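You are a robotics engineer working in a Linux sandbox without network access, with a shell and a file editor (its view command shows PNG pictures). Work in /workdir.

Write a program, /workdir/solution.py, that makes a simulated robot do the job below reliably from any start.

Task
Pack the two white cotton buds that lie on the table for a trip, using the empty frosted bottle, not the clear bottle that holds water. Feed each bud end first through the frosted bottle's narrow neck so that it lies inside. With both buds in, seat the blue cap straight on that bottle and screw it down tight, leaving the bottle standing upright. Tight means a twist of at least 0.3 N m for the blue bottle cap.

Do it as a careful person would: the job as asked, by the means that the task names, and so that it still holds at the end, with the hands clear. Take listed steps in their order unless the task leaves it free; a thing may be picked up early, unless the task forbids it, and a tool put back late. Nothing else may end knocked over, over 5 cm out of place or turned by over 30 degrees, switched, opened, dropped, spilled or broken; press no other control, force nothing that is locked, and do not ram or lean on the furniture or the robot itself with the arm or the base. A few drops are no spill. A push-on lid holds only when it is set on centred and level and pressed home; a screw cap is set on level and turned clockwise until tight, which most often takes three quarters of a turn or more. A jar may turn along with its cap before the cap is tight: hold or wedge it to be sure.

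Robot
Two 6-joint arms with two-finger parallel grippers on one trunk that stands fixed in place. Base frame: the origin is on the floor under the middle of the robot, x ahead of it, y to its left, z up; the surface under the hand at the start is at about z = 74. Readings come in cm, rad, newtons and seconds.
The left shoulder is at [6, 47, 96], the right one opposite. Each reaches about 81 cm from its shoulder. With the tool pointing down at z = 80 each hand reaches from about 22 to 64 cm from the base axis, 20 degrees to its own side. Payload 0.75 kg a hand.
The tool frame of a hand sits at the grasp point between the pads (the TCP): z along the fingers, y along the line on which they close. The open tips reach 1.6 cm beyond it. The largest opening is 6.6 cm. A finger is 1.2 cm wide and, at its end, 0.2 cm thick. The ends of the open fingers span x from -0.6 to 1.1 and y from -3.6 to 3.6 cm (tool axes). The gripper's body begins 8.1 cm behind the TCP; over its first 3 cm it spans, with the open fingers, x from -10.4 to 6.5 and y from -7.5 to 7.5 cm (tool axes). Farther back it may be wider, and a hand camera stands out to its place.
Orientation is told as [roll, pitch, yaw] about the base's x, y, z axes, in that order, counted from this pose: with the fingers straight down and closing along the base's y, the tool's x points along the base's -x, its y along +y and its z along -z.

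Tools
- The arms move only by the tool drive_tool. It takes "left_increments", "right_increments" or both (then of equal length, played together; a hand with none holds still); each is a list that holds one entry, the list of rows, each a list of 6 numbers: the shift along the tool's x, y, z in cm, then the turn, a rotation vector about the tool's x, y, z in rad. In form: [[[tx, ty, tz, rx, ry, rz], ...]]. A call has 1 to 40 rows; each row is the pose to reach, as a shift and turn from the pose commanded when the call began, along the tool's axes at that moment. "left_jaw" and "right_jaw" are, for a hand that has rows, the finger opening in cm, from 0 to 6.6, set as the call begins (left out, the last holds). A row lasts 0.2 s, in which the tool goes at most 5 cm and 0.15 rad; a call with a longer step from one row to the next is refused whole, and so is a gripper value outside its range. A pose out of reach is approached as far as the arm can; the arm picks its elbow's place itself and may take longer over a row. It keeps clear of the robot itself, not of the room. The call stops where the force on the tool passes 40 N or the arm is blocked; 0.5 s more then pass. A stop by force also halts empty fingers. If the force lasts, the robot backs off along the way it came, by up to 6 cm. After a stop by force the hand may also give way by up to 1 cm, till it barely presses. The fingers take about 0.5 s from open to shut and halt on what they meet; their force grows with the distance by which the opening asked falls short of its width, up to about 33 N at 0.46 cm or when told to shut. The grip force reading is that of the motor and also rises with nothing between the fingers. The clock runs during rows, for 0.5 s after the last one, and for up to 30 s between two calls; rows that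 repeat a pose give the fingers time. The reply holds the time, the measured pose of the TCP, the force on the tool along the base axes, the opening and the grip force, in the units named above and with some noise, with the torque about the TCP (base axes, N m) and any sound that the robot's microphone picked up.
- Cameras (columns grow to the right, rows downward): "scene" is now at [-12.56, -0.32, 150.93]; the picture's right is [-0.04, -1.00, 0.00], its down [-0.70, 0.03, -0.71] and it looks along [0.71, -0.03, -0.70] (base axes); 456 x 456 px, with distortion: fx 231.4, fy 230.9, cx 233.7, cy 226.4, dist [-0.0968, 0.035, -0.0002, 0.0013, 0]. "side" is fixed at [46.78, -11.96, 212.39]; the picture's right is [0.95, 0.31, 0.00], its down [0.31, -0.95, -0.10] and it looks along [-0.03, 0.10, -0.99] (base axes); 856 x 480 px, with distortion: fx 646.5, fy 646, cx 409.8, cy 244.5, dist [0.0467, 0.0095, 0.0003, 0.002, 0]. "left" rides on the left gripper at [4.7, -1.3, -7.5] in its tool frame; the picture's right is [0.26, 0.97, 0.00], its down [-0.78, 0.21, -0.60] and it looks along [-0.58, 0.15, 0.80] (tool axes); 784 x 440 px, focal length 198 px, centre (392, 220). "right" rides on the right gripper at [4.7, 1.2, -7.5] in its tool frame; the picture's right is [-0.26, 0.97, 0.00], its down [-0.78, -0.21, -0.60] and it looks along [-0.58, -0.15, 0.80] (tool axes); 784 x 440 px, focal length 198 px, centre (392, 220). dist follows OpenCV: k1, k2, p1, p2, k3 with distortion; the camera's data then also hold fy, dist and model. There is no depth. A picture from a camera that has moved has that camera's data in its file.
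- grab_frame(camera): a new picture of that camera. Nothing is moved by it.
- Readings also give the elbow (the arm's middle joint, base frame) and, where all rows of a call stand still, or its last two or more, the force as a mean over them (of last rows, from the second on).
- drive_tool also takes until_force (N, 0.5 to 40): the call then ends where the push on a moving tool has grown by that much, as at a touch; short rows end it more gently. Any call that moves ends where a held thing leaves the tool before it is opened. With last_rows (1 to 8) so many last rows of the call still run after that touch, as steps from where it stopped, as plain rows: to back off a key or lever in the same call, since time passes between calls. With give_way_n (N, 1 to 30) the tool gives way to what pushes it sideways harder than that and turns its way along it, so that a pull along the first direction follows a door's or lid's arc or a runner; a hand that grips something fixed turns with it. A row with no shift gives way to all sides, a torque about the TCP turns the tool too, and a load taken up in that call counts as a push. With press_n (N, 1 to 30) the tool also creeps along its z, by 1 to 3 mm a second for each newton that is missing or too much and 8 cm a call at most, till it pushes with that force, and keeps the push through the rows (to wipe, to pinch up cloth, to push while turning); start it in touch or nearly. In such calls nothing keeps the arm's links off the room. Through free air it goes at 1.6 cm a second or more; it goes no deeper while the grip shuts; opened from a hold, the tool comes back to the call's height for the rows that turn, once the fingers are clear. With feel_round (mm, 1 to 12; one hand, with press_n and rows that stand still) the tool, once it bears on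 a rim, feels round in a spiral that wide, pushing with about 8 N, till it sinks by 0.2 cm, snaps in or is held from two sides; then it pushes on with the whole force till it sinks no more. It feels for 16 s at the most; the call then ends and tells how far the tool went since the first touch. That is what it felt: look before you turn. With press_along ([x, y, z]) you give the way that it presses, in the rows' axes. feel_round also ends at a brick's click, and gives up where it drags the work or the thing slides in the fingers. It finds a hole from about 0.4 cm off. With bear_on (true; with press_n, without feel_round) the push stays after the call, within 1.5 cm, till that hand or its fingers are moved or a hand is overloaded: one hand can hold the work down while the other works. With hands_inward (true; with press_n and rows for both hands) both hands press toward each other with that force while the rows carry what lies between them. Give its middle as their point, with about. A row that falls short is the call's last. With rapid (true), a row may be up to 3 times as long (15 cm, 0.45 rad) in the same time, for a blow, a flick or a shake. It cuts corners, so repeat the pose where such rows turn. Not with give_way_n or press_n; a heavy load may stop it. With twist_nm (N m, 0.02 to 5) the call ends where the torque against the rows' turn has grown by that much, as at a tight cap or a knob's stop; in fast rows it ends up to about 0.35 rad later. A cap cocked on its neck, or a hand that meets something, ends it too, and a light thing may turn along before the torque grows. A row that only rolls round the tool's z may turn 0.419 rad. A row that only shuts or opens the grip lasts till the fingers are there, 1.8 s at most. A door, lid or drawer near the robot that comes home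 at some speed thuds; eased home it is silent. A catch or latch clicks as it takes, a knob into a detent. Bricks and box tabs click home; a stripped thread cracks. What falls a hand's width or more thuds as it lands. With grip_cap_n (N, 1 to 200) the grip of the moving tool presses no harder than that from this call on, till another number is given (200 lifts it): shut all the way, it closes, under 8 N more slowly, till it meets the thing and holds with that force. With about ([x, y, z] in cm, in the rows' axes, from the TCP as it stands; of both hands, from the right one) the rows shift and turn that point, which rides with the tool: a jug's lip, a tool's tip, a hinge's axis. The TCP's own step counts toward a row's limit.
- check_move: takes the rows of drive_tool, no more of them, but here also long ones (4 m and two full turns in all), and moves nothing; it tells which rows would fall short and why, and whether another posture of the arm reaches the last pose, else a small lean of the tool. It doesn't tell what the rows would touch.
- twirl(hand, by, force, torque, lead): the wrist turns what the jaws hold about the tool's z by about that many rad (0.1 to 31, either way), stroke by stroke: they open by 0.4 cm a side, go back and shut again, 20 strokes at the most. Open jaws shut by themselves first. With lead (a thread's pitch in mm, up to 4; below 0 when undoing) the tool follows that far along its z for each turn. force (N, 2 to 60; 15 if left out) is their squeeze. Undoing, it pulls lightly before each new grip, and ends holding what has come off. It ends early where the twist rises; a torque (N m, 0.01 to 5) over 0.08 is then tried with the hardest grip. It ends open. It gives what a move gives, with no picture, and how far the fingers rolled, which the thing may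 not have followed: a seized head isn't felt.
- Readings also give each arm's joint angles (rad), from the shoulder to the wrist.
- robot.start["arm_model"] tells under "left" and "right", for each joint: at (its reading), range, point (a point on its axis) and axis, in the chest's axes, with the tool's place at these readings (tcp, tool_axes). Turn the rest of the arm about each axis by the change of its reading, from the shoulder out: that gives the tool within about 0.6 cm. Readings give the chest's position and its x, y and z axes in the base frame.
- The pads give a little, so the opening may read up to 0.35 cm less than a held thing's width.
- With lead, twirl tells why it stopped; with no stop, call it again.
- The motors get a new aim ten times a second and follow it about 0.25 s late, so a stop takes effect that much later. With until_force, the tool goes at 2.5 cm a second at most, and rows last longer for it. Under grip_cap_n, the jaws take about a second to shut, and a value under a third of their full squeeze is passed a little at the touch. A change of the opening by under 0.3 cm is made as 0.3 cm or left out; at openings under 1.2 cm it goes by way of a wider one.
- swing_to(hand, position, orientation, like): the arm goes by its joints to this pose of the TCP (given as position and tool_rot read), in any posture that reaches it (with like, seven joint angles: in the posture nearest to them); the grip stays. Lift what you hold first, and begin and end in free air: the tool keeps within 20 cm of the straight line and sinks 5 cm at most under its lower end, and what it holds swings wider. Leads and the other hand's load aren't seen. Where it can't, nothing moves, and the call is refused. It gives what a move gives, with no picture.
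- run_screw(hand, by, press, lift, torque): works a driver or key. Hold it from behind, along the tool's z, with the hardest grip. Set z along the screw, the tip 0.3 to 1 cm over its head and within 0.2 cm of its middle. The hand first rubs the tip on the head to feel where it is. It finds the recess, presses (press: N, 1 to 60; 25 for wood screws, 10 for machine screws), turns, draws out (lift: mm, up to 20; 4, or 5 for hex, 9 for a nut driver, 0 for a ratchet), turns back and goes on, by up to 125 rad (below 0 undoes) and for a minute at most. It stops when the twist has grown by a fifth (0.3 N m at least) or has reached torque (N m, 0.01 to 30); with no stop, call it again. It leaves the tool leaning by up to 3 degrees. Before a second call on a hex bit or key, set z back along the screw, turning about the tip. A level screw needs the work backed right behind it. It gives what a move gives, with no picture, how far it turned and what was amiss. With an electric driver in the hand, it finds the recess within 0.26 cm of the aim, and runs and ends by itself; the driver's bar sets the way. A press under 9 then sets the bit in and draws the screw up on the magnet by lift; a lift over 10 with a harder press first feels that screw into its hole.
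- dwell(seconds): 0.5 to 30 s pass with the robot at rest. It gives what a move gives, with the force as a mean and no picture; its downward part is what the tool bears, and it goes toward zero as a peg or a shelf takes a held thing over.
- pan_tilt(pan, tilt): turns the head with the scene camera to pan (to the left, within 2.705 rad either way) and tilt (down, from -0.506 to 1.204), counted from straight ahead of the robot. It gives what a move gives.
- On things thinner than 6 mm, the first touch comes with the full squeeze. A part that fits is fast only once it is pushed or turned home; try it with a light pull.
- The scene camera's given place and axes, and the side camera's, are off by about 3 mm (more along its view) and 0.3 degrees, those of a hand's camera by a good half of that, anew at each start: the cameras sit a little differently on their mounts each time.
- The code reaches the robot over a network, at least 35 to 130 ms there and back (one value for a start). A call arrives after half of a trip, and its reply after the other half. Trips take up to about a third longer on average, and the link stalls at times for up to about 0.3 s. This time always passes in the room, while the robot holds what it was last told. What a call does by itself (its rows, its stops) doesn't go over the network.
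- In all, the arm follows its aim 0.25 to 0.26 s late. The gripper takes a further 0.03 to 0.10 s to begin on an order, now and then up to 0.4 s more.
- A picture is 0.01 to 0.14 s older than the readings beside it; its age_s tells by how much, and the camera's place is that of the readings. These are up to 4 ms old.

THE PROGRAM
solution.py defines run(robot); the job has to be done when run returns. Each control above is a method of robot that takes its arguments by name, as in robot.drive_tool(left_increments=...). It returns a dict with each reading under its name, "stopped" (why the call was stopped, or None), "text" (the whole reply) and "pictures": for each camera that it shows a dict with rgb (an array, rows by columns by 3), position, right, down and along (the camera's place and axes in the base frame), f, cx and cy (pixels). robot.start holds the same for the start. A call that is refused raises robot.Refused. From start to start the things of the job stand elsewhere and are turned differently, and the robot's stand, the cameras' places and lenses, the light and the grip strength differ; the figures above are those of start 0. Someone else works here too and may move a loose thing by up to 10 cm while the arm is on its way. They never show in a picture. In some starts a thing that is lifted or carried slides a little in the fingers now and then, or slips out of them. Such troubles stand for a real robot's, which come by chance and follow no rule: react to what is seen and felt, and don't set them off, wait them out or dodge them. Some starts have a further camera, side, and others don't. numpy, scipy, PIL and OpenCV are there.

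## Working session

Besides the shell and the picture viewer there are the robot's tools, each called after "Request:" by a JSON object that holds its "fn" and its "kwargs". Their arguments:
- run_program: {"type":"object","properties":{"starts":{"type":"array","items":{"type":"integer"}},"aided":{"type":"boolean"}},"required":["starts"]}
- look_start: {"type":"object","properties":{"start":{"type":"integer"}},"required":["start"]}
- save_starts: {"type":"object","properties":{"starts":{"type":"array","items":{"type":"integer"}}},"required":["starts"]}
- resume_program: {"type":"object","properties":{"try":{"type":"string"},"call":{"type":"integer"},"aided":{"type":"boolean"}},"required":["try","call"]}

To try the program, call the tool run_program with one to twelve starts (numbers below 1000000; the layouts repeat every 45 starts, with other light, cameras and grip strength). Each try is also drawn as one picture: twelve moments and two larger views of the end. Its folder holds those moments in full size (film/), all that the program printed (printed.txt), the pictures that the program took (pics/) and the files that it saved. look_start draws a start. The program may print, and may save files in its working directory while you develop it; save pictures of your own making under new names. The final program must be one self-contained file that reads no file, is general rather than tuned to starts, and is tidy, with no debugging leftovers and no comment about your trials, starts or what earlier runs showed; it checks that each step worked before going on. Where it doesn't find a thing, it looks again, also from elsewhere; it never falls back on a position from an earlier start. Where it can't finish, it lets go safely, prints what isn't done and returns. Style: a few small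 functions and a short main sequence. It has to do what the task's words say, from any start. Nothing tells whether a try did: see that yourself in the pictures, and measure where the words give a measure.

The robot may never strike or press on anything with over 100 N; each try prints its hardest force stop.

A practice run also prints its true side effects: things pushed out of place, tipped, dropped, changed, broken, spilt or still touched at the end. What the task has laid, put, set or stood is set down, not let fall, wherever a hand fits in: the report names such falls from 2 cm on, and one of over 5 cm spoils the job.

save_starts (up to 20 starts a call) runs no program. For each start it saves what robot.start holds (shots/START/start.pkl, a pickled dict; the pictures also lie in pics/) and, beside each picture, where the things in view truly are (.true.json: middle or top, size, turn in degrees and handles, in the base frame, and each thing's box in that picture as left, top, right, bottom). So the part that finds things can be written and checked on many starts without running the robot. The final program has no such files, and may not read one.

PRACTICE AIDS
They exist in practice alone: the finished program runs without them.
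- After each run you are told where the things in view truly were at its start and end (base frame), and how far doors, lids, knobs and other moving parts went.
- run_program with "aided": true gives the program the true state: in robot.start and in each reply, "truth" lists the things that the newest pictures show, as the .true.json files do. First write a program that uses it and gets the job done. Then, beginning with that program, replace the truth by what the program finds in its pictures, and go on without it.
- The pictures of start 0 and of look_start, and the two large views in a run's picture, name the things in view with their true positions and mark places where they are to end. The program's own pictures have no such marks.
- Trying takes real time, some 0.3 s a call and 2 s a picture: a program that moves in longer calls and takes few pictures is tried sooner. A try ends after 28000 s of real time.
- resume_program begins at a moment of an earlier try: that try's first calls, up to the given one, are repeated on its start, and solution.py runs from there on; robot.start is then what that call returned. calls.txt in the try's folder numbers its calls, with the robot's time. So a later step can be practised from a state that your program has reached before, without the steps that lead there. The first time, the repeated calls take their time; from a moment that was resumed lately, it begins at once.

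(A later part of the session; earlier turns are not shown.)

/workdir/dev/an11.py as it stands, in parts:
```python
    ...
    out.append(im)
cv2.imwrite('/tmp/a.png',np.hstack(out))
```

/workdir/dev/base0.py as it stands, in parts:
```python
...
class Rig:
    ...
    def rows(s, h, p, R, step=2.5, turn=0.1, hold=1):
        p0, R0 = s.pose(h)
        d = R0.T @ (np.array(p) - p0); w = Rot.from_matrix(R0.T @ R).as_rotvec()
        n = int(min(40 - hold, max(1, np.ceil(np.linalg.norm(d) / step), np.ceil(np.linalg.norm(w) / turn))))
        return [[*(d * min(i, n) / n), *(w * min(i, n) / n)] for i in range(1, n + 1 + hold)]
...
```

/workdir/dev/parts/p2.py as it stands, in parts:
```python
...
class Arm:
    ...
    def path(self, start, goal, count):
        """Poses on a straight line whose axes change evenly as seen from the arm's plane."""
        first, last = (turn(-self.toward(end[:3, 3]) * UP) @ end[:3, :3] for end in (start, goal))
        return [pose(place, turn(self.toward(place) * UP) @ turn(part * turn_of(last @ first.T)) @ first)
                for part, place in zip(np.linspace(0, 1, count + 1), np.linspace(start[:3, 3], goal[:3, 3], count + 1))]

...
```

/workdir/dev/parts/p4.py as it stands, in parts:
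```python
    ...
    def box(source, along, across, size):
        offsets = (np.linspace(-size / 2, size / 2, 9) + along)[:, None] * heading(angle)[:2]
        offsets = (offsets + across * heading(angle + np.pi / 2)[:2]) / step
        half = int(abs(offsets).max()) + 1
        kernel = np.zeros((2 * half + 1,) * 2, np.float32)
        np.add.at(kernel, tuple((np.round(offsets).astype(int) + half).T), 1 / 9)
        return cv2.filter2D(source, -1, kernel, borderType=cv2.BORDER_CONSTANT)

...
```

```bash
cd /workdir/runs; cut -c1-230 007_start33/log.txt | head -150
```

```text
   0.0 #0 STEP calibrating the arms
   4.9 #4 view 001_scene bud [35.8, 17.0, 74.2] bottle [40.8, 7.2, 82.1] bud [39.3, 26.9, 74.2] box [48.0, -55.5, 76.2] battery [50.5, -46.0, 74.5] battery [53.0, -46.0, 74.5]
   7.5 #7 view 002_left bud [35.8, 17.0, 74.2] bottle [40.8, 7.2, 82.1] bud [39.3, 26.9, 74.2] cap [56.5, 7.0, 74.8] lid [64.5, 46.5, 79.0] pack [64.5, 46.5, 76.6] box [48.0, -55.5, 76.2] battery [50.5, -46.0, 74.5] battery [53.0,
  10.4 #10 view 003_left bud [35.8, 17.0, 74.2] bottle [40.8, 7.2, 82.1] bud [39.3, 26.9, 74.2] cap [31.5, -8.0, 74.8] cap [56.5, 7.0, 74.8] box [48.0, -55.5, 76.2] battery [50.5, -46.0, 74.5] battery [53.0, -46.0, 74.5]
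  14.4 #13 view 004_left bud [35.8, 17.0, 74.2] bottle [40.8, 7.2, 82.1] bud [39.3, 26.9, 74.2] cap [31.5, -8.0, 74.8] cap [56.5, 7.0, 74.8] box [48.0, -55.5, 76.2] battery [50.5, -46.0, 74.5] battery [53.0, -46.0, 74.5]
  19.6 #16 view 005_left bud [35.8, 17.0, 74.2] bottle [40.8, 7.2, 82.1] bud [39.3, 26.9, 74.2] cap [56.5, 7.0, 74.8] cap [31.5, -8.0, 74.8] box [48.0, -55.5, 76.2] battery [50.5, -46.0, 74.5] battery [53.0, -46.0, 74.5] toothpick
  23.1 #19 view 006_left bud [35.8, 17.0, 74.2] bottle [40.8, 7.2, 82.1] bud [39.3, 26.9, 74.2] cap [31.5, -8.0, 74.8] cap [56.5, 7.0, 74.8] box [48.0, -55.5, 76.2] battery [50.5, -46.0, 74.5] battery [53.0, -46.0, 74.5]
  26.4 #22 view 007_left bud [35.8, 17.0, 74.2] bottle [40.8, 7.2, 82.1] bud [39.3, 26.9, 74.2] lid [64.5, 46.5, 79.0] pack [64.5, 46.5, 76.6] box [48.0, -55.5, 76.2] battery [50.5, -46.0, 74.5] battery [53.0, -46.0, 74.5] cap [56
  30.6 #26 view 008_right bud [35.8, 17.0, 74.2] bottle [40.8, 7.2, 82.1] bud [39.3, 26.9, 74.2] battery [50.5, -46.0, 74.5] cap [31.5, -8.0, 74.8] battery [53.0, -46.0, 74.5] cloth [67.9, -32.2, 74.1] box [48.0, -55.5, 76.2]
  33.5 #29 view 009_right bud [35.8, 17.0, 74.2] bottle [40.8, 7.2, 82.1] bud [39.3, 26.9, 74.2] cap [31.5, -8.0, 74.8] cap [56.5, 7.0, 74.8]
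  37.4 #32 view 010_right bud [35.8, 17.0, 74.2] bottle [40.8, 7.2, 82.1] bud [39.3, 26.9, 74.2] cap [31.5, -8.0, 74.8] cap [56.5, 7.0, 74.8]
  42.6 #35 view 011_right bud [35.8, 17.0, 74.2] bottle [40.8, 7.2, 82.1] bud [39.3, 26.9, 74.2] cap [56.5, 7.0, 74.8] cap [31.5, -8.0, 74.8] tray [79.0, -13.5, 74.4] cloth [67.9, -32.2, 74.1]
  46.1 #38 view 012_right bud [35.8, 17.0, 74.2] bottle [40.8, 7.2, 82.1] bud [39.3, 26.9, 74.2] cap [31.5, -8.0, 74.8] cap [56.5, 7.0, 74.8]
  49.4 #41 view 013_right bud [35.8, 17.0, 74.2] bottle [40.8, 7.2, 82.1] bud [39.3, 26.9, 74.2] battery [50.5, -46.0, 74.5] battery [53.0, -46.0, 74.5] box [48.0, -55.5, 76.2] cap [31.5, -8.0, 74.8] cloth [67.9, -32.2, 74.1]
  51.1 #42 agreement [0.85 0.9  0.85 0.9  0.86 0.88 0.9  0.85 0.91 0.94 0.9  0.92 0.87]
  51.1 #42 error left [-0.22  0.23 -0.14 -0.33 -0.17  4.64] [-0.44  0.25  0.01 -0.09  0.08  0.    0.   -0.   -0.  ]
  51.1 #42 error right [ 0.35  0.22  0.02 -1.   -0.49 -3.93] [-0.1   0.47  0.1  -0.14 -0.09  0.08  0.   -0.   -0.  ]
  51.1 #42 STEP packing the first bud
  51.1 #43 view 014_scene bud [35.8, 17.0, 74.2] bottle [40.8, 7.2, 82.1] bud [39.3, 26.9, 74.2] box [48.0, -55.5, 76.2] battery [50.5, -46.0, 74.5] battery [53.0, -46.0, 74.5]
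  51.1 #43 bottle? [40.4  7.6 74. ] 0.901 [40.52  7.57 74.  ] 0.916 0.737
  51.1 #44 view 015_scene bud [35.8, 17.0, 74.2] bottle [40.8, 7.2, 82.1] bud [39.3, 26.9, 74.2] box [48.0, -55.5, 76.2] battery [50.5, -46.0, 74.5] battery [53.0, -46.0, 74.5]
  51.1 #44 bud? [39.25 27.41 74.23] [-0.88  0.48  0.  ] 0.407 7.75
  51.1 #44 bud? [35.59 17.6  74.23] [-0.03  1.    0.  ] 0.327 7.1
  51.1 #45 view 016_scene bud [35.8, 17.0, 74.2] bottle [40.8, 7.2, 82.1] bud [39.3, 26.9, 74.2] box [48.0, -55.5, 76.2] battery [50.5, -46.0, 74.5] battery [53.0, -46.0, 74.5]
  51.1 #45 bud? [39.25 27.41 74.23] [-0.88  0.48  0.  ] 0.407 7.75
  51.1 #45 bud? [35.59 17.65 74.23] [-0.02  1.    0.  ] 0.331 7.05
  51.1 #45 bud? [54.75  8.15 74.23] [ 1.  -0.1  0. ] 0.153 4.2
  51.1 #45 cap? [31.4 -8.  74. ] 1.0 [31.57 -7.61 74.  ] 1.0 0.189
  51.1 #46 view 017_scene bud [35.8, 17.0, 74.2] bottle [40.8, 7.2, 82.1] bud [39.3, 26.9, 74.2] box [48.0, -55.5, 76.2] battery [50.5, -46.0, 74.5] battery [53.0, -46.0, 74.5]
  76.5 #49 view 018_right bud [35.8, 17.0, 74.2] bottle [40.8, 7.2, 82.1] bud [39.3, 26.9, 74.2] cap [31.5, -8.0, 74.8] cap [56.5, 7.0, 74.8]
  76.5 #49 bottle? [40.72  7.77 74.  ] 0.986 [40.69  7.61 74.  ] 1.0 0.59
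  76.5 #49 place [ 47. -12.  74.] 1.03 11.402 4.398
  82.4 #51 line right [37.18  2.14 89.6 ] err [-0.1   0.04 -0.35] 0.009 q [ 0.99  0.67  1.96  0.02 -1.05  0.07]
  83.5 #53 view 019_right bud [35.8, 17.0, 74.2] bottle [40.8, 7.2, 82.1] bud [39.3, 26.9, 74.2] cap [31.5, -8.0, 74.8] cap [56.5, 7.0, 74.8]
  83.5 #54 view 020_scene bud [35.8, 17.0, 74.2] bottle [40.8, 7.2, 82.1] bud [39.3, 26.9, 74.2] cap [31.5, -8.0, 74.8] cap [56.5, 7.0, 74.8]
  85.1 #55 line right [37.18  2.14 89.6 ] err [ 0.07 -0.02 -0.04] 0.004 q [ 0.99  0.67  1.96  0.02 -1.06  0.07]
  86.5 #56   settle [-0.04 -0.02 -0.1 ] 0.001 need [ 0.57 -2.24  1.43 -1.88  1.78 -1.71] pull [-1.86 23.83  1.31  1.31 -2.79  0.  ] fr 20.158
  87.9 #57   settle [-0.12  0.08  0.04] 0.005 need [-0.29 -1.77 -1.21  0.42  2.26  0.28] pull [-0.   24.08 -5.64 -0.    4.98  0.  ] fr 20.156
  89.3 #58   settle [-0.12  0.08  0.15] 0.003 need [-3.45  3.38 -0.88 -3.08 -6.47 -0.66] pull [  1.43 -20.84   6.38   3.88   1.76   0.  ] fr 20.162
  90.7 #59   settle [ 0.07 -0.01 -0.07] 0.005 need [-2.32  4.24 -0.9   0.43 -3.4   0.32] pull [ 5.45 19.51  7.26 -0.    6.67  0.  ] fr 20.162
  92.1 #60   settle [ 0.07 -0.02 -0.11] 0.006 need [ 3.2  -1.54  1.54  6.9  -1.58  0.2 ] pull [ -0.77 -18.76  -7.19   2.04   0.     0.  ] fr 20.161
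  93.5 #61   settle [-0.06  0.02 -0.11] 0.005 need [ 3.37 -1.16  1.14  7.14 -4.11  0.33] pull [ 5.2  17.67  6.74  6.94 10.06  0.  ] fr 20.161
  96.5 #62 line right [40.69  7.61 89.6 ] err [-0.15  0.01 -0.25] 0.011 q [ 1.    0.79  1.67  0.02 -0.87  0.07]
  97.9 #63   settle [-0.    0.04 -0.13] 0.005 need [-2.47  0.25 -3.07 -1.35 -7.33 -2.1 ] pull [2.28 0.   9.75 0.   4.97 0.  ] fr 21.504
  99.3 #64   settle [ 0.08 -0.06  0.01] 0.005 need [ 0.8  -2.34  2.14  4.96 -3.31 -1.91] pull [ -0.74 -19.74  -7.79   5.6    6.3    0.  ] fr 21.526
 100.7 #65   settle [-0.06 -0.02 -0.08] 0.003 need [ 0.53 -0.86 -0.07 -4.48  3.27  1.68] pull [ 2.8  19.58 -0.   -1.56 -4.62  0.  ] fr 21.521
 102.1 #66   settle [-0.08  0.03 -0.24] 0.013 need [-0.31 -1.13 -1.92  1.    3.53  2.27] pull [-0.   20.46 -4.32  0.    6.47  0.  ] fr 21.512
 103.5 #67   settle [-0.07  0.05  0.06] 0.006 need [  0.04  -0.12  -0.66   5.39 -10.3    0.98] pull [0.   0.   0.   2.52 2.   0.  ] fr 21.524
 104.9 #68   settle [0.01 0.02 0.06] 0.009 need [-0.14  0.61  0.23  4.91  0.66  1.81] pull [ -0.   -19.56  -0.     7.91  -0.     0.  ] fr 21.524
 109.3 #69 bottle grip 2.88 15.8
 110.9 #70 line right [40.67  7.67 90.82] err [ 0.01 -0.03 -0.4 ] 0.006 q [ 1.    0.77  1.67  0.03 -0.86  0.07]
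 115.7 #71 line right [ 47.   -12.    90.82] err [-0.01 -0.08 -0.27] 0.01 q [ 0.69  0.57  2.14  0.01 -1.13  0.08]
 117.3 #72 line right [ 47.   -12.    89.47] err [ 0.   -0.04  0.1 ] 0.006 q [ 0.69  0.61  2.13  0.01 -1.17  0.07]
 121.3 #74 line right [ 46.98 -12.03 103.  ] err [-0.12  0.13 -0.21] 0.01 q [ 0.69  0.22  2.13  0.   -0.77  0.08]
 125.0 #76 view 021_scene bud [35.8, 17.0, 74.2] bottle [47.0, -12.6, 82.2] bud [39.3, 26.9, 74.2] box [48.0, -55.5, 76.2] battery [50.5, -46.0, 74.5] battery [53.0, -46.0, 74.5]
 125.0 #76 bottle? [ 46.6 -12.4  74. ] 1.0 [ 46.75 -12.15  74.  ] 1.0 0.788
 129.8 #78 line left [41.   26.44 82.  ] err [-0.1  -0.04  0.03] 0.004 q [ 0.54  0.42  1.83  0.01  0.89 -0.06]
 130.9 #80 view 022_left bud [35.8, 17.0, 74.2] bottle [47.0, -12.6, 82.2] bud [39.3, 26.9, 74.2] cap [56.5, 7.0, 74.8] lid [64.5, 46.5, 79.0] pack [64.5, 46.5, 76.6] cap [31.5, -8.0, 74.8] box [48.0, -55.5, 76.2] flask [82.0, 27.
 130.9 #80 bud? [35.57 17.38 74.23] [-0.02  1.    0.  ] 0.694 7.65
 130.9 #80 bud? [39.11 27.32 74.23] [-0.87  0.5   0.  ] 0.666 7.55
 130.9 #80 bud grasp left [40.85 26.33 75.6 ] [-0.87  0.5   0.  ] [ 0.  0. -1.]
 135.4 #81 line left [40.85 26.33 76.8 ] err [-0.09  0.05  0.11] 0.007 q [ 0.54  0.53  1.85  0.01  0.76 -0.07]
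 136.8 #82   settle [-0.08  0.06 -0.1 ] 0.003 need [ 0.35  4.51 -3.62 -0.99 -1.84  8.08] pull [ 0.   19.54 -3.82  0.    0.    5.34] fr 16.57
 138.2 #83   settle [ 0.09 -0.03 -0.01] 0.004 need [ 0.66 -1.   -2.87 -0.84  2.07 -0.7 ] pull [  0.   -18.07   7.84   0.    -0.    -0.  ] fr 16.568
 139.3 #85 view 023_left bud [35.8, 17.0, 74.2] bottle [47.0, -12.6, 82.2] bud [39.3, 26.9, 74.2] cap [56.5, 7.0, 74.8] pack [64.5, 46.5, 76.6] lid [64.5, 46.5, 79.0] cap [31.5, -8.0, 74.8] box [48.0, -55.5, 76.2] flask [82.0, 27.
 141.2 #86 line left [40.85 26.33 75.25] err [ 0.13 -0.15  0.31] 0.008 q [ 0.54  0.57  1.85  0.    0.72 -0.06]
 141.2 #86 on table [ 0.13 -0.15 -0.04] [-3.5, 3.4, 13.1]
 143.0 #87 pinched [ 0.01 -0.47 -0.04] 0.36 33.3
 145.1 #88   >> drive_tool stopped in row 6 (left hand): the held thing left the tool; the commanded pose is now the measured one ['stopped in row 6 (left hand): the held thing left the tool; the commanded pose is now the measured
 145.1 #88 TROUBLE the left arm was stopped: stopped in row 6 (left hand): the held thing left the tool; the commanded pose is now the measured one
 149.7 #90 line left [ 40.84  26.43 103.  ] err [ 0.07  0.17 -0.19] 0.007 q [ 0.53  0.17  1.45  0.01  1.53 -0.07]
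 154.3 #92 line left [40.85 26.33 75.6 ] err [-0.05 -0.09  0.01] 0.008 q [ 0.54  0.57  1.85  0.    0.73 -0.07]
 159.5 #94 line left [ 41.13  26.72 103.  ] err [-0.13  0.08  0.11] 0.003 q [ 0.53  0.17  1.45  0.    1.53 -0.08]
 160.9 #96 view 024_scene bud [35.8, 17.0, 74.2] bottle [47.0, -12.6, 82.2] bud [40.2, 30.2, 74.2] tilt 60 box [48.0, -55.5, 76.2] battery [50.5, -46.0, 74.5] battery [53.0, -46.0, 74.5] lid [64.5, 46.5, 79.0]
 160.9 #96 bottle? [ 46.4 -12.2  74. ] 1.0 [ 46.75 -12.15  74.  ] 1.0 0.791
 160.9 #97 view 025_scene bud [35.8, 17.0, 74.2] bottle [47.0, -12.6, 82.2] bud [40.2, 30.2, 74.2] tilt 60 box [48.0, -55.5, 76.2] battery [50.5, -46.0, 74.5] battery [53.0, -46.0, 74.5] lid [64.5, 46.5, 79.0]
 160.9 #97 bud? [39.95 30.66 74.23] [1.   0.01 0.  ] 0.359 7.75
 160.9 #97 bud? [35.59 17.63 74.23] [-0.03  1.    0.  ] 0.326 7.15
 160.9 #98 view 026_scene bud [35.8, 17.0, 74.2] bottle [47.0, -12.6, 82.2] bud [40.2, 30.2, 74.2] tilt 60 box [48.0, -55.5, 76.2] battery [50.5, -46.0, 74.5] battery [53.0, -46.0, 74.5] lid [64.5, 46.5, 79.0]
 160.9 #98 bud? [39.93 30.65 74.23] [1.   0.01 0.  ] 0.353 7.75
 160.9 #98 bud? [35.59 17.65 74.23] [-0.03  1.    0.  ] 0.32 7.05
 160.9 #98 cap? [31.4 -8.  74. ] 1.0 [31.57 -7.62 74.  ] 1.0 0.184
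 179.1 #100 line left [41.95 30.68 82.  ] err [-0.01 -0.13 -0.06] 0.007 q [0.43 0.39 1.88 0.01 0.87 0.35]
 180.2 #102 view 027_left bud [35.8, 17.0, 74.2] bottle [47.0, -12.6, 82.2] bud [40.2, 30.2, 74.2] tilt 60 lid [64.5, 46.5, 79.0] cap [56.5, 7.0, 74.8] pack [64.5, 46.5, 76.6] flask [82.0, 27.8, 84.6] box [48.0, -55.5, 76.2] cap [
 180.2 #102 bud? [39.9  30.65 74.23] [ 1. -0.  0.] 0.633 7.55
 180.2 #102 bud grasp left [41.9  30.64 75.6 ] [-1.  0.  0.] [ 0.  0. -1.]
 184.8 #103 line left [41.9  30.64 76.8 ] err [-0.08 -0.01  0.01] 0.004 q [0.43 0.51 1.9  0.   0.74 0.35]
 185.9 #105 view 028_left bud [35.8, 17.0, 74.2] bottle [47.0, -12.6, 82.2] bud [40.2, 30.2, 74.2] tilt 60 cap [56.5, 7.0, 74.8] pack [64.5, 46.5, 76.6] lid [64.5, 46.5, 79.0] cap [31.5, -8.0, 74.8] box [48.0, -55.5, 76.2] flask [
 187.8 #106 line left [41.9  30.64 75.25] err [-0.12  0.06  0.29] 0.006 q [0.43 0.54 1.9  0.01 0.7  0.34]
 187.8 #106 on table [-0.12  0.06 -0.06] [-9.5, 3.8, 13.9]
 189.8 #107 pinched [-0.01  0.04 -0.06] 0.36 32.5
 191.8 #108 line left [41.9  30.64 79.  ] err [-0.13 -0.02 -0.01] 0.003 q [0.43 0.46 1.9  0.01 0.79 0.35]
 192.9 #110 view 029_left bud [35.8, 17.0, 74.2] bottle [47.0, -12.6, 82.2] bud [40.2, 30.2, 77.7] tilt 62 cap [56.5, 7.0, 74.8] lid [64.5, 46.5, 79.0] pack [64.5, 46.5, 76.6] cap [31.5, -8.0, 74.8] flask [82.0, 27.8, 84.6] box [4
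 192.9 #110 held? 0.882 [-0.01] [0.06] 4.85 [5.65 0.05 1.37] [1. 0. 0.]
 196.0 #111 line left [ 41.8   30.61 103.  ] err [ 0.01 -0.01  0.18] 0.002 q [0.43 0.13 1.5  0.   1.51 0.35]
 196.0 #112 TROUBLE swing_to was refused: it found no way there; nothing moved
 202.5 #115 line left [41.9  30.64 75.6 ] err [-0.09 -0.01  0.03] 0.003 q [0.43 0.54 1.9  0.01 0.71 0.34]
 207.7 #117 line left [ 41.8  30.5 103. ] err [0.   0.26 0.09] 0.006 q [0.43 0.13 1.5  0.01 1.51 0.34]
 208.9 #119 view 030_scene bud [35.8, 17.0, 74.2] bottle [47.0, -12.6, 82.2] bud [40.2, 30.4, 74.2] tilt 60 box [48.0, -55.5, 76.2] battery [50.5, -46.0, 74.5] battery [53.0, -46.0, 74.5] lid [64.5, 46.5, 79.0]
 208.9 #119 bottle? [ 46.4 -12.2  74. ] 1.0 [ 46.75 -12.15  74.  ] 1.0 0.791
 208.9 #120 view 031_scene bud [35.8, 17.0, 74.2] bottle [47.0, -12.6, 82.2] bud [40.2, 30.4, 74.2] tilt 60 box [48.0, -55.5, 76.2] battery [50.5, -46.0, 74.5] battery [53.0, -46.0, 74.5] lid [64.5, 46.5, 79.0]
 208.9 #120 bud? [40.08 30.92 74.23] [1. 0. 0.] 0.419 8.05
 208.9 #120 bud? [35.59 17.62 74.23] [-0.03  1.    0.  ] 0.319 7.15
 208.9 #120 bud? [31.02 -6.75 74.23] [-0.85  0.53  0.  ] 0.15 2.75
 208.9 #121 view 032_scene bud [35.8, 17.0, 74.2] bottle [47.0, -12.6, 82.2] bud [40.2, 30.4, 74.2] tilt 60 box [48.0, -55.5, 76.2] battery [50.5, -46.0, 74.5] battery [53.0, -46.0, 74.5]
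 208.9 #121 bud? [40.07 30.93 74.23] [1. 0. 0.] 0.416 8.05
 208.9 #121 bud? [35.59 17.65 74.23] [-0.03  1.    0.  ] 0.321 7.1
 208.9 #121 cap? [31.4 -8.  74. ] 1.0 [31.57 -7.61 74.  ] 1.0 0.184
 228.2 #123 line left [42.08 30.92 82.  ] err [-0.07 -0.07 -0.02] 0.006 q [0.43 0.39 1.88 0.01 0.87 0.34]
 229.3 #125 view 033_left bud [35.8, 17.0, 74.2] bottle [47.0, -12.6, 82.2] bud [40.2, 30.4, 74.2] tilt 60 lid [64.5, 46.5, 79.0] pack [64.5, 46.5, 76.6] cap [56.5, 7.0, 74.8] flask [82.0, 27.8, 84.6] box [48.0, -55.5, 76.2] cap [
 229.3 #125 bud? [39.87 30.86 74.23] [ 1.   -0.01  0.  ] 0.633 7.55
 229.3 #125 bud grasp left [41.87 30.85 75.6 ] [-1.    0.01  0.  ] [ 0.  0. -1.]
 233.9 #126 line left [41.87 30.85 76.8 ] err [ 0.04 -0.05 -0.02] 0.005 q [0.43 0.51 1.9  0.01 0.73 0.34]
 235.0 #128 view 034_left bud [35.8, 17.0, 74.2] bottle [47.0, -12.6, 82.2] bud [40.2, 30.4, 74.2] tilt 60 pack [64.5, 46.5, 76.6] cap [56.5, 7.0, 74.8] lid [64.5, 46.5, 79.0] cap [31.5, -8.0, 74.8] box [48.0, -55.5, 76.2] flask [
 237.0 #129 line left [41.87 30.85 75.25] err [-0.2   0.07  0.29] 0.009 q [0.43 0.54 1.91 0.   0.7  0.34]
 237.0 #129 on table [-0.2   0.07 -0.06] [-12.0, 5.6, 13.2]
 238.8 #130 pinched [-0.07 -0.17 -0.07] 0.36 33.6
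 240.9 #131 line left [41.87 30.85 79.  ] err [-0.07  0.05 -0.09] 0.002 q [0.43 0.46 1.9  0.01 0.79 0.34]
 242.0 #133 view 035_left bud [35.8, 17.0, 74.2] bottle [47.0, -12.6, 82.2] bud [40.3, 30.5, 77.6] tilt 62 lid [64.5, 46.5, 79.0] pack [64.5, 46.5, 76.6] cap [56.5, 7.0, 74.8] cap [31.5, -8.0, 74.8] flask [82.0, 27.8, 84.6] box [4
 242.0 #133 held? 0.937 [0.] [0.06] 4.8 [5.6  0.07 1.37] [1. 0. 0.]
 245.1 #134 line left [ 41.83  30.88 103.  ] err [ 0.06  0.12 -0.09] 0.009 q [0.43 0.13 1.51 0.   1.51 0.34]
 245.1 #135 TROUBLE swing_to was refused: it found no way there; nothing moved
 251.4 #138 line left [41.87 30.85 75.6 ] err [-0.01 -0.23  0.06] 0.002 q [0.43 0.54 1.9  0.01 0.7  0.34]
 256.7 #140 line left [ 41.83  30.69 103.  ] err [-0.05  0.18  0.21] 0.005 q [0.43 0.13 1.5  0.01 1.51 0.34]
 257.9 #141 END 280.334
```

View /workdir/runs/007_start33/film.png

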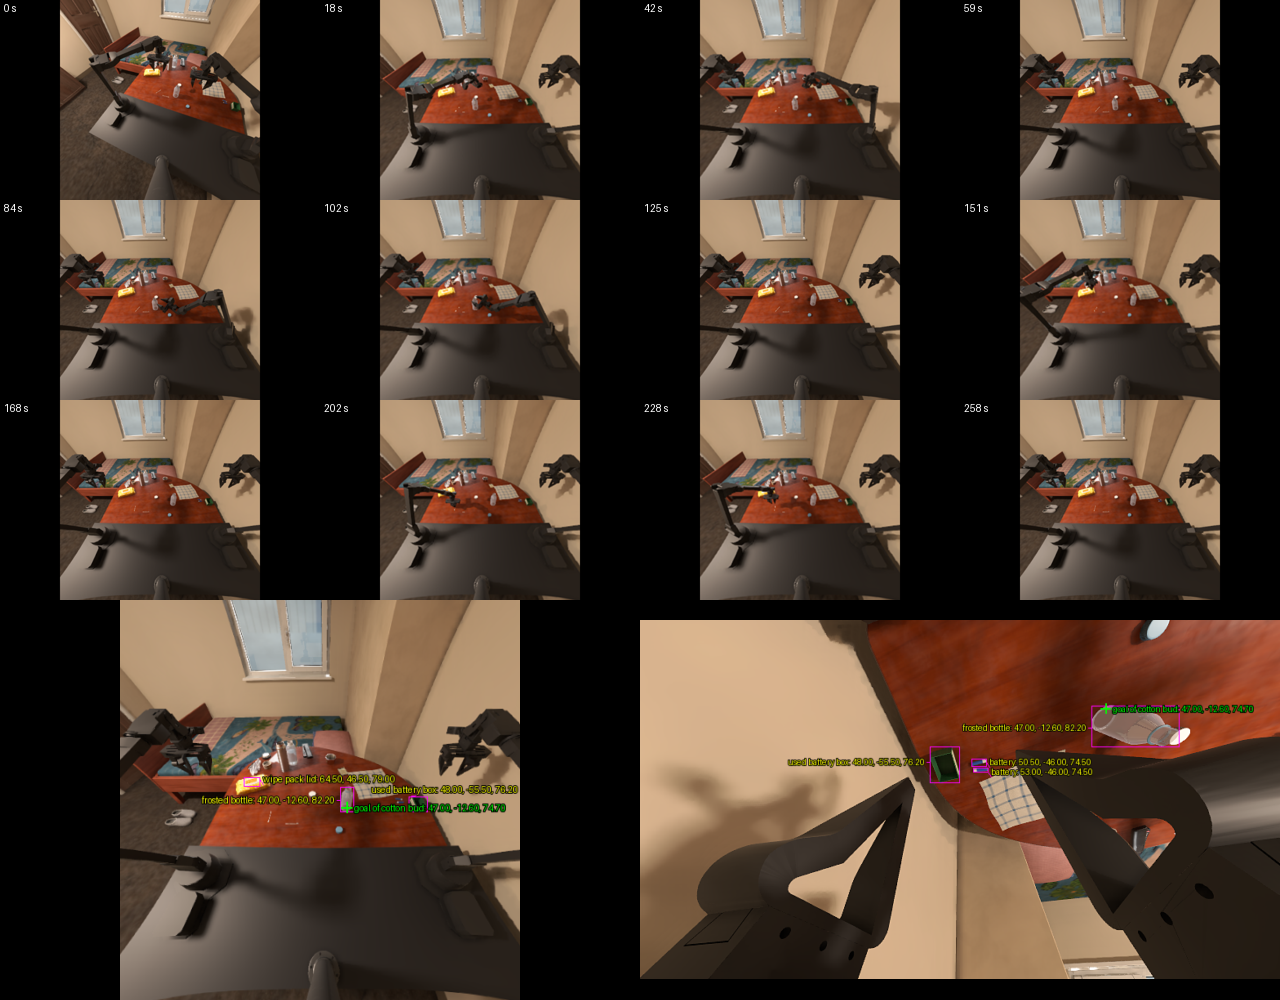

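```bash
cd /workdir/runs; for s in 0 19; do echo == $s; grep -v -e settle -e "view 00" -e "view 01[0-3]" 007_start$s/log.txt | sed -e 's/box \[.*//' -e 's/battery \[.*//' | cut -c1-200 | head -62; done
```

```text
== 0
   0.0 #0 STEP calibrating the arms
  50.1 #42 agreement [0.85 0.91 0.87 0.92 0.9  0.9  0.91 0.78 0.87 0.88 0.87 0.88 0.78]
  50.1 #42 error left [ 0.97 -0.04 -0.08 -2.56  2.09 -3.03] [ 1.02 -0.37 -0.12 -0.12  0.09  0.22  0.    0.    0.  ]
  50.1 #42 error right [ 0.68  0.5   0.01 -3.67  0.5   2.31] [ 0.18  0.27  0.32 -0.15 -0.23 -0.1  -0.    0.    0.  ]
  50.1 #42 STEP packing the first bud
  50.1 #43 view 014_scene bud [48.7, -3.8, 74.2] bottle [62.5, -16.5, 82.1] bud [53.5, 16.1, 74.2] 
  50.1 #43 bottle? [ 62. -17.  74.] 0.88 [ 62.37 -16.76  74.  ] 0.849 0.721
  50.1 #44 view 015_scene bud [48.7, -3.8, 74.2] bottle [62.5, -16.5, 82.1] bud [53.5, 16.1, 74.2] 
  50.1 #44 bud? [53.9  15.93 74.23] [0.76 0.65 0.  ] 0.582 7.9
  50.1 #44 bud? [49.03 -5.32 74.23] [-0.  1.  0.] 0.234 4.55
  50.1 #44 bud? [49.03 -5.34 74.23] [-0.  1.  0.] 0.182 4.55
  50.1 #45 view 016_scene bud [48.7, -3.8, 74.2] bottle [62.5, -16.5, 82.1] bud [53.5, 16.1, 74.2] 
  50.1 #45 bud? [53.92 15.94 74.23] [0.76 0.65 0.  ] 0.582 7.95
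  50.1 #45 bud? [49.03 -5.32 74.23] [-0.  1.  0.] 0.225 4.55
  50.1 #45 bud? [49.03 -5.34 74.23] [-0.  1.  0.] 0.183 4.55
  50.1 #45 cap? [ 51.2 -18.2  74. ] 0.997 [ 51.18 -18.35  74.  ] 1.0 0.125
  50.1 #46 view 017_scene bud [48.7, -3.8, 74.2] bottle [62.5, -16.5, 82.1] bud [53.5, 16.1, 74.2] 
  74.8 #49 view 018_right bud [48.7, -3.8, 74.2] bottle [62.5, -16.5, 82.1] bud [53.5, 16.1, 74.2] cap [50.8, -18.0, 74.8] toothpick [78.4, -21.8, 74.2] toothpick [78.5, -22.3, 74.2] toothpick [78.8, 
  74.8 #49 bottle? [ 61.97 -17.16  74.  ] 0.917 [ 62.46 -16.96  74.  ] 0.878 0.688
  74.8 #49 place [41.  -5.5 74. ] 1.217 13.901 4.102
  80.6 #51 line right [ 56.72 -20.    89.6 ] err [-0.04 -0.11 -0.23] 0.005 q [ 0.47  0.66  1.99  0.07 -1.1  -0.04]
  81.7 #53 view 019_right bud [48.7, -3.8, 74.2] bottle [62.5, -16.5, 82.1] bud [53.5, 16.1, 74.2] cap [50.8, -18.0, 74.8] toothpick [78.4, -21.8, 74.2] toothpick [78.5, -22.3, 74.2] toothpick [78.8, 
  81.7 #54 view 020_scene bud [48.7, -3.8, 74.2] bottle [62.5, -16.5, 82.1] bud [53.5, 16.1, 74.2] cap [50.8, -18.0, 74.8] toothpick [78.4, -21.8, 74.2] toothpick [78.5, -22.3, 74.2] toothpick [78.8, 
  83.2 #55 line right [ 56.72 -20.    89.6 ] err [ 0.05 -0.02 -0.09] 0.002 q [ 0.47  0.66  1.99  0.07 -1.1  -0.04]
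  94.5 #62 line right [ 62.46 -16.96  89.6 ] err [-0.07 -0.04 -0.17] 0.006 q [ 0.47  0.77  1.71  0.06 -0.92 -0.04]
 101.2 #65 bottle grip 2.9 15.9
 102.8 #66 line right [ 62.4  -17.01  90.75] err [-0.01 -0.05 -0.54] 0.005 q [ 0.47  0.75  1.71  0.06 -0.91 -0.04]
 108.0 #67 line right [41.   -5.5  90.75] err [ 0.01 -0.   -0.45] 0.008 q [ 0.86  0.59  2.13  0.07 -1.15 -0.04]
 109.6 #68 line right [41.  -5.5 89.4] err [0.23 0.11 0.79] 0.02 q [ 0.86  0.61  2.11  0.07 -1.18 -0.04]
 113.5 #70 line right [ 41.09  -5.39 103.  ] err [ 0.16  0.01 -0.31] 0.005 q [ 0.85  0.24  2.11  0.05 -0.79 -0.02]
 117.1 #72 view 021_scene bud [44.4, 0.0, 74.2] bottle [41.9, -4.7, 82.2] bud [53.5, 16.1, 74.2] 
 117.1 #72 bottle? [41.8 -4.7 74. ] 0.99 [41.88 -4.92 74.  ] 0.981 0.707
 122.7 #74 line left [55.42 17.22 82.  ] err [-0.15  0.11  0.  ] 0.003 q [0.53 0.92 0.91 0.04 1.29 1.3 ]
 123.7 #76 view 022_left bud [44.4, 0.0, 74.2] bottle [41.9, -4.7, 82.2] bud [53.5, 16.1, 74.2] lid [64.5, 36.5, 79.0] pack [64.5, 36.5, 76.6] flask [82.0, 17.9, 84.6] cap [75.8, -3.0, 74.8] collar [8
 123.7 #76 bud? [53.79 15.81 74.23] [0.77 0.64 0.  ] 0.7 7.6
 123.7 #76 bud grasp left [55.32 17.1  75.6 ] [-0.77 -0.64  0.  ] [ 0.  0. -1.]
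 128.2 #77 line left [55.32 17.1  76.8 ] err [0.03 0.07 0.03] 0.003 q [0.53 1.   0.93 0.05 1.18 1.29]
 129.3 #79 view 023_left bud [44.4, 0.0, 74.2] bottle [41.9, -4.7, 82.2] bud [53.5, 16.1, 74.2] pack [64.5, 36.5, 76.6] lid [64.5, 36.5, 79.0] flask [82.0, 17.9, 84.6] cap [75.8, -3.0, 74.8] collar [8
 131.3 #80 line left [55.32 17.1  75.25] err [0.09 0.02 0.35] 0.002 q [0.53 1.02 0.93 0.04 1.16 1.3 ]
 131.3 #80 on table [ 0.09  0.02 -0.  ] [-21.3, 13.4, 7.8]
 133.0 #81 pinched [0.14 0.   0.  ] 0.36 32.6
 135.0 #82 line left [55.32 17.1  79.  ] err [-0.09 -0.06 -0.26] 0.004 q [0.53 0.97 0.92 0.04 1.23 1.3 ]
 136.1 #84 view 024_left bud [44.4, 0.0, 74.2] bottle [41.9, -4.7, 82.2] bud [53.4, 16.0, 77.4] lid [64.5, 36.5, 79.0] pack [64.5, 36.5, 76.6] flask [82.0, 17.9, 84.6] cap [75.8, -3.0, 74.8] collar [8
 136.1 #84 held? 0.998 [0.] [-0.06] 4.35 [5.83 0.03 1.37] [ 1. -0.  0.]
 139.2 #85 line left [ 51.85  19.12 103.  ] err [-0.14 -0.1   0.05] 0.003 q [0.54 0.69 0.63 0.05 1.8  1.31]
 139.2 #86 TROUBLE swing_to was refused: it found no way there; nothing moved
 145.1 #89   >> drive_tool stopped in row 14 (left hand): the held thing left the tool; the commanded pose is now the measured one ['heard: thud', 'stopped in row 14 (left hand): the held thing left t
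 145.1 #89 Traceback (most recent call last):
  File "solution.py", line 1060, in attempt
    step(cell)
    ~~~~^^^^^^
  File "solution.py", line 973, in pack_bud
    feed_bud(cell, *pick_bud(cell, bud))
    ~~~~~~~~^^^^^^^^^^^^^^^^^^^^^^^^^^^^
  File "solution.py", line 944, in feed_bud
    arm.swing(arm.above(over_neck(cell, arm, tip, along, 2.5)))
    ~~~~~~~~~^^^^^^^^^^^^^^^^^^^^^^^^^^^^^^^^^^^^^^^^^^^^^^^^^^
  File "solution.py", line 313, in swing
    reply = self.link.call("swing_to", hand=self.name, position=command[:3, 3].tolist(),
                           orientation=angles.tolist(), like=np.insert(q, 2, 0).tolist())
  File "solution.py", line 192, in call
    raise Trouble(f"{name} was refused: {refusal}") from None
== 19
   0.0 #0 STEP calibrating the arms
  48.9 #42 agreement [0.86 0.9  0.88 0.93 0.9  0.91 0.91 0.87 0.94 0.93 0.9  0.91 0.92]
  48.9 #42 error left [-0.58 -0.34  0.02  2.89 -1.35  2.85] [-0.29  0.21 -0.32 -0.28  0.03 -0.06 -0.    0.    0.  ]
  48.9 #42 error right [ 0.41  0.07 -0.02 -1.64  0.58  3.55] [ 0.03  0.17 -0.29 -0.06  0.07 -0.01 -0.   -0.   -0.  ]
  48.9 #42 STEP packing the first bud
  48.9 #43 view 014_scene bud [31.0, 24.7, 74.2] bottle [37.3, 4.7, 82.1] bud [37.1, 33.9, 74.2] 
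  48.9 #43 bottle? [36.8  4.6 74. ] 0.999 [37.06  4.49 74.  ] 1.0 0.729
  48.9 #44 view 015_scene bud [31.0, 24.7, 74.2] bottle [37.3, 4.7, 82.1] bud [37.1, 33.9, 74.2] 
  48.9 #44 bud? [37.39 33.55 74.23] [0.88 0.48 0.  ] 0.517 7.55
  48.9 #44 bud? [31.13 24.44 74.23] [-0.99  0.17  0.  ] 0.451 7.4
  48.9 #45 view 016_scene bud [31.0, 24.7, 74.2] bottle [37.3, 4.7, 82.1] bud [37.1, 33.9, 74.2] 
  48.9 #45 bud? [37.4  33.55 74.23] [0.88 0.48 0.  ] 0.518 7.55
  48.9 #45 bud? [31.13 24.45 74.23] [-0.99  0.17  0.  ] 0.453 7.35
  48.9 #45 cap? [35. -2. 74.] 1.0 [35.26 -2.32 74.  ] 1.0 0.205
  48.9 #46 view 017_scene bud [31.0, 24.7, 74.2] bottle [37.3, 4.7, 82.1] bud [37.1, 33.9, 74.2] 
  73.8 #49 view 018_right bud [31.0, 24.7, 74.2] bottle [37.3, 4.7, 82.1] bud [37.1, 33.9, 74.2] cap [35.0, -2.2, 74.8] cap [60.0, 12.8, 74.8]
  73.8 #49 bottle? [37.26  4.09 74.  ] 0.988 [37.16  4.49 74.  ] 1.0 0.673
  73.8 #49 place [ 48. -13.  74.] 1.583 14.213 2.891
  79.5 #51 line right [33.78 -1.07 89.6 ] err [ 0.06  0.05 -0.23] 0.007 q [ 1.02  0.6   2.14  0.03 -1.17 -0.06]
  80.6 #53 view 019_right bud [31.0, 24.7, 74.2] bottle [37.3, 4.7, 82.1] bud [37.1, 33.9, 74.2] cap [35.0, -2.2, 74.8] cap [60.0, 12.8, 74.8]
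  80.6 #54 view 020_scene bud [31.0, 24.7, 74.2] bottle [37.3, 4.7, 82.1] bud [37.1, 33.9, 74.2] cap [35.0, -2.2, 74.8] cap [60.0, 12.8, 74.8]
  82.2 #55 line right [33.78 -1.07 89.6 ] err [ 0.02 -0.01 -0.22] 0.006 q [ 1.02  0.6   2.14  0.03 -1.18 -0.06]
  89.3 #59 line right [37.16  4.49 89.6 ] err [-0.05 -0.07 -0.2 ] 0.003 q [ 1.02  0.7   1.88  0.03 -1.02 -0.06]
  97.0 #63 bottle grip 2.65 15.6
  99.1 #64 line right [37.08  4.48 92.59] err [-0.05 -0.03 -0.5 ] 0.006 q [ 1.02  0.63  1.89  0.03 -0.96 -0.06]
 103.7 #65 line right [ 48.   -13.    92.59] err [-0.08 -0.1  -0.13] 0.005 q [ 0.67  0.51  2.15  0.03 -1.09 -0.07]
 106.3 #66 line right [ 48.   -13.    89.64] err [0.21 0.11 1.  ] 0.026 q [ 0.67  0.59  2.12  0.02 -1.17 -0.06]
 110.2 #68 line right [ 48.11 -12.93 103.  ] err [-0.05  0.04 -0.1 ] 0.006 q [ 0.67  0.22  2.12  0.02 -0.78 -0.05]
 113.8 #70 view 021_scene bud [31.0, 24.7, 74.2] bottle [48.3, -12.9, 82.2] bud [37.1, 33.9, 74.2] 
 113.8 #70 bottle? [ 47.6 -12.8  74. ] 1.0 [ 47.93 -12.95  74.  ] 1.0 0.767
 118.6 #72 line left [39.15 34.51 82.  ] err [ 0.   -0.04 -0.04] 0.005 q [ 0.37  0.29  2.05 -0.05  0.83  0.82]
 119.7 #74 view 022_left bud [31.0, 24.7, 74.2] bottle [48.3, -12.9, 82.2] bud [37.1, 33.9, 74.2] lid [64.5, 41.5, 79.0] pack [64.5, 41.5, 76.6] cap [60.0, 12.8, 74.8] cap [35.0, -2.2, 74.8] 
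 119.7 #74 bud? [37.35 33.81 74.23] [0.87 0.49 0.  ] 0.599 7.5
 119.7 #74 bud grasp left [39.1  34.79 75.6 ] [-0.87 -0.49  0.  ] [ 0.  0. -1.]
 124.1 #75 line left [39.1  34.79 76.8 ] err [ 0.   -0.03 -0.01] 0.004 q [ 0.37  0.42  2.08 -0.05  0.67  0.82]
 125.2 #77 view 023_left bud [31.0, 24.7, 74.2] bottle [48.3, -12.9, 82.2] bud [37.1, 33.9, 74.2] pack [64.5, 41.5, 76.6] lid [64.5, 41.5, 79.0] cap [60.0, 12.8, 74.8] cap [35.0, -2.2, 74.8] 
 127.1 #78 line left [39.1  34.79 75.25] err [-0.05 -0.02  0.24] 0.002 q [ 0.37  0.46  2.08 -0.05  0.63  0.81]
 127.1 #78 on table [-0.05 -0.02 -0.11] [-1.4, -0.5, 14.1]
 128.8 #79 pinched [-0.01  0.04 -0.12] 0.39 26.1
 131.0 #80 line left [39.1  34.79 79.  ] err [-0.11  0.02 -0.05] 0.003 q [ 0.37  0.36  2.08 -0.05  0.73  0.81]
 132.1 #82 view 024_left bud [31.0, 24.7, 74.2] bottle [48.3, -12.9, 82.2] bud [37.1, 33.9, 77.8] lid [64.5, 41.5, 79.0] pack [64.5, 41.5, 76.6] cap [60.0, 12.8, 74.8] cap [35.0, -2.2, 74.8] 
 132.1 #82 held? 0.783 [-0.03] [0.01] 4.45 [ 5.65 -0.03  1.37] [ 1. -0. -0.]
 135.2 #83 line left [ 39.03  34.8  103.  ] err [-0.07  0.05  0.04] 0.004 q [ 0.36 -0.01  1.67 -0.05  1.5   0.81]
 135.2 #84 TROUBLE swing_to was refused: it found no way there; nothing moved
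 141.4 #87 line left [39.1  34.79 75.6 ] err [-0.01 -0.01 -0.04] 0.005 q [ 0.37  0.46  2.08 -0.06  0.63  0.82]
 146.7 #89 line left [ 38.97  34.89 103.  ] err [-0.16 -0.11  0.05] 0.006 q [ 0.37 -0.    1.67 -0.05  1.51  0.81]
 148.1 #91 view 025_scene bud [31.0, 24.7, 74.2] bottle [48.3, -12.9, 82.2] bud [37.2, 33.8, 74.2] 
 148.1 #91 bottle? [ 47.6 -12.8  74. ] 1.0 [ 47.93 -12.95  74.  ] 1.0 0.766
 148.1 #92 view 026_scene bud [31.0, 24.7, 74.2] bottle [48.3, -12.9, 82.2] bud [37.2, 33.8, 74.2] 
 148.1 #92 bud? [37.42 33.48 74.23] [0.87 0.5  0.  ] 0.551 7.55
 148.1 #92 bud? [31.13 24.44 74.23] [-0.99  0.17  0.  ] 0.445 7.4
 148.1 #93 view 027_scene bud [31.0, 24.7, 74.2] bottle [48.3, -12.9, 82.2] bud [37.2, 33.8, 74.2] 
 148.1 #93 bud? [37.4  33.47 74.23] [0.87 0.5  0.  ] 0.547 7.55
 148.1 #93 bud? [31.13 24.45 74.23] [-0.99  0.17  0.  ] 0.44 7.4
 148.1 #93 cap? [35.  -2.6 74. ] 1.0 [35.27 -2.27 74.  ] 1.0 0.2
 166.3 #95 line left [39.15 34.47 82.  ] err [ 0.08 -0.13  0.04] 0.005 q [ 0.38  0.29  2.05 -0.05  0.83  0.84]
 167.3 #97 view 028_left bud [31.0, 24.7, 74.2] bottle [48.3, -12.9, 82.2] bud [37.2, 33.8, 74.2] lid [64.5, 41.5, 79.0] pack [64.5, 41.5, 76.6] cap [60.0, 12.8, 74.8] cap [35.0, -2.2, 74.8] 
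 167.3 #97 bud? [37.42 33.75 74.23] [0.87 0.49 0.  ] 0.603 7.5
 167.3 #97 bud grasp left [39.17 34.72 75.6 ] [-0.87 -0.49  0.  ] [ 0.  0. -1.]
 171.9 #98 line left [39.17 34.72 76.8 ] err [-0.1  -0.07 -0.06] 0.006 q [ 0.37  0.43  2.07 -0.05  0.68  0.82]
 175.7 #102 view 029_left bud [31.0, 24.7, 74.2] bottle [48.3, -12.9, 82.2] bud [37.2, 33.8, 74.2] pack [64.5, 41.5, 76.6] lid [64.5, 41.5, 79.0] cap [60.0, 12.8, 74.8] cap [35.0, -2.2, 74.8] 
 177.5 #103 line left [39.17 34.72 75.25] err [-0.08  0.04  0.24] 0.004 q [ 0.37  0.46  2.08 -0.05  0.64  0.82]
```

```bash
cd /workdir/dev; cat > sheet.py <<'EOF'
import sys,cv2,numpy as np,glob,os
# sheet.py run tag[:x0,y0,x1,y1[,zoom]] ...   (tag prefix; '+' before a tag draws marks)
run=glob.glob('/workdir/runs/'+sys.argv[1])[0]; ims=[]
M=[l.split() for l in open(run+'/marks.txt')] if os.path.exists(run+'/marks.txt') else []
for a in sys.argv[2:]:
    r=run
    if '/' in a: r,a=a.split('/'); r=glob.glob('/workdir/runs/'+r)[0]
    if os.path.exists(r+'/marks.txt'): M=[l.split() for l in open(r+'/marks.txt')]
    tag,*box=a.split(':'); m=tag.startswith('+'); tag=tag.lstrip('+')
    f=sorted(glob.glob(f'{r}/v/{int(tag):03d}_*.png'))[0]; im=cv2.imread(f); name=os.path.basename(f)[:-4]
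    b=[float(v) for v in box[0].split(',')] if box else [0,0,im.shape[1],im.shape[0]]
    z=b[4] if len(b)>4 else 1; x0,y0,x1,y1=map(int,b[:4])
    im=cv2.resize(im[y0:y1,x0:x1],None,fx=z,fy=z,interpolation=cv2.INTER_CUBIC)
    if m:
        for l in M:
            if l[0]==name:
                for p in np.array(l[2:],float).reshape(-1,2): cv2.circle(im,tuple(int(v) for v in (p-[x0,y0]+.5)*z),3 if l[1]=='held' else 0,(0,255,0),1)
    cv2.putText(im,name,(3,14),0,.5,(0,255,255),1); ims.append(im)
W=1570; rows=[[]]
for im in ims:
    if sum(i.shape[1] for i in rows[-1])+im.shape[1]>W: rows.append([])
    rows[-1].append(im)
W=max(sum(i.shape[1] for i in r) for r in rows); out=[]
for r in rows:
    h=max(i.shape[0] for i in r); x=np.hstack([np.pad(i,((0,h-i.shape[0]),(0,0),(0,0))) for i in r]); out.append(np.pad(x,((0,0),(0,W-x.shape[1]),(0,0))))
cv2.imwrite('/tmp/a.png',np.vstack(out))
EOF
python sheet.py 007_start33 +18 19 28 +29
```

```text
(no output)
```

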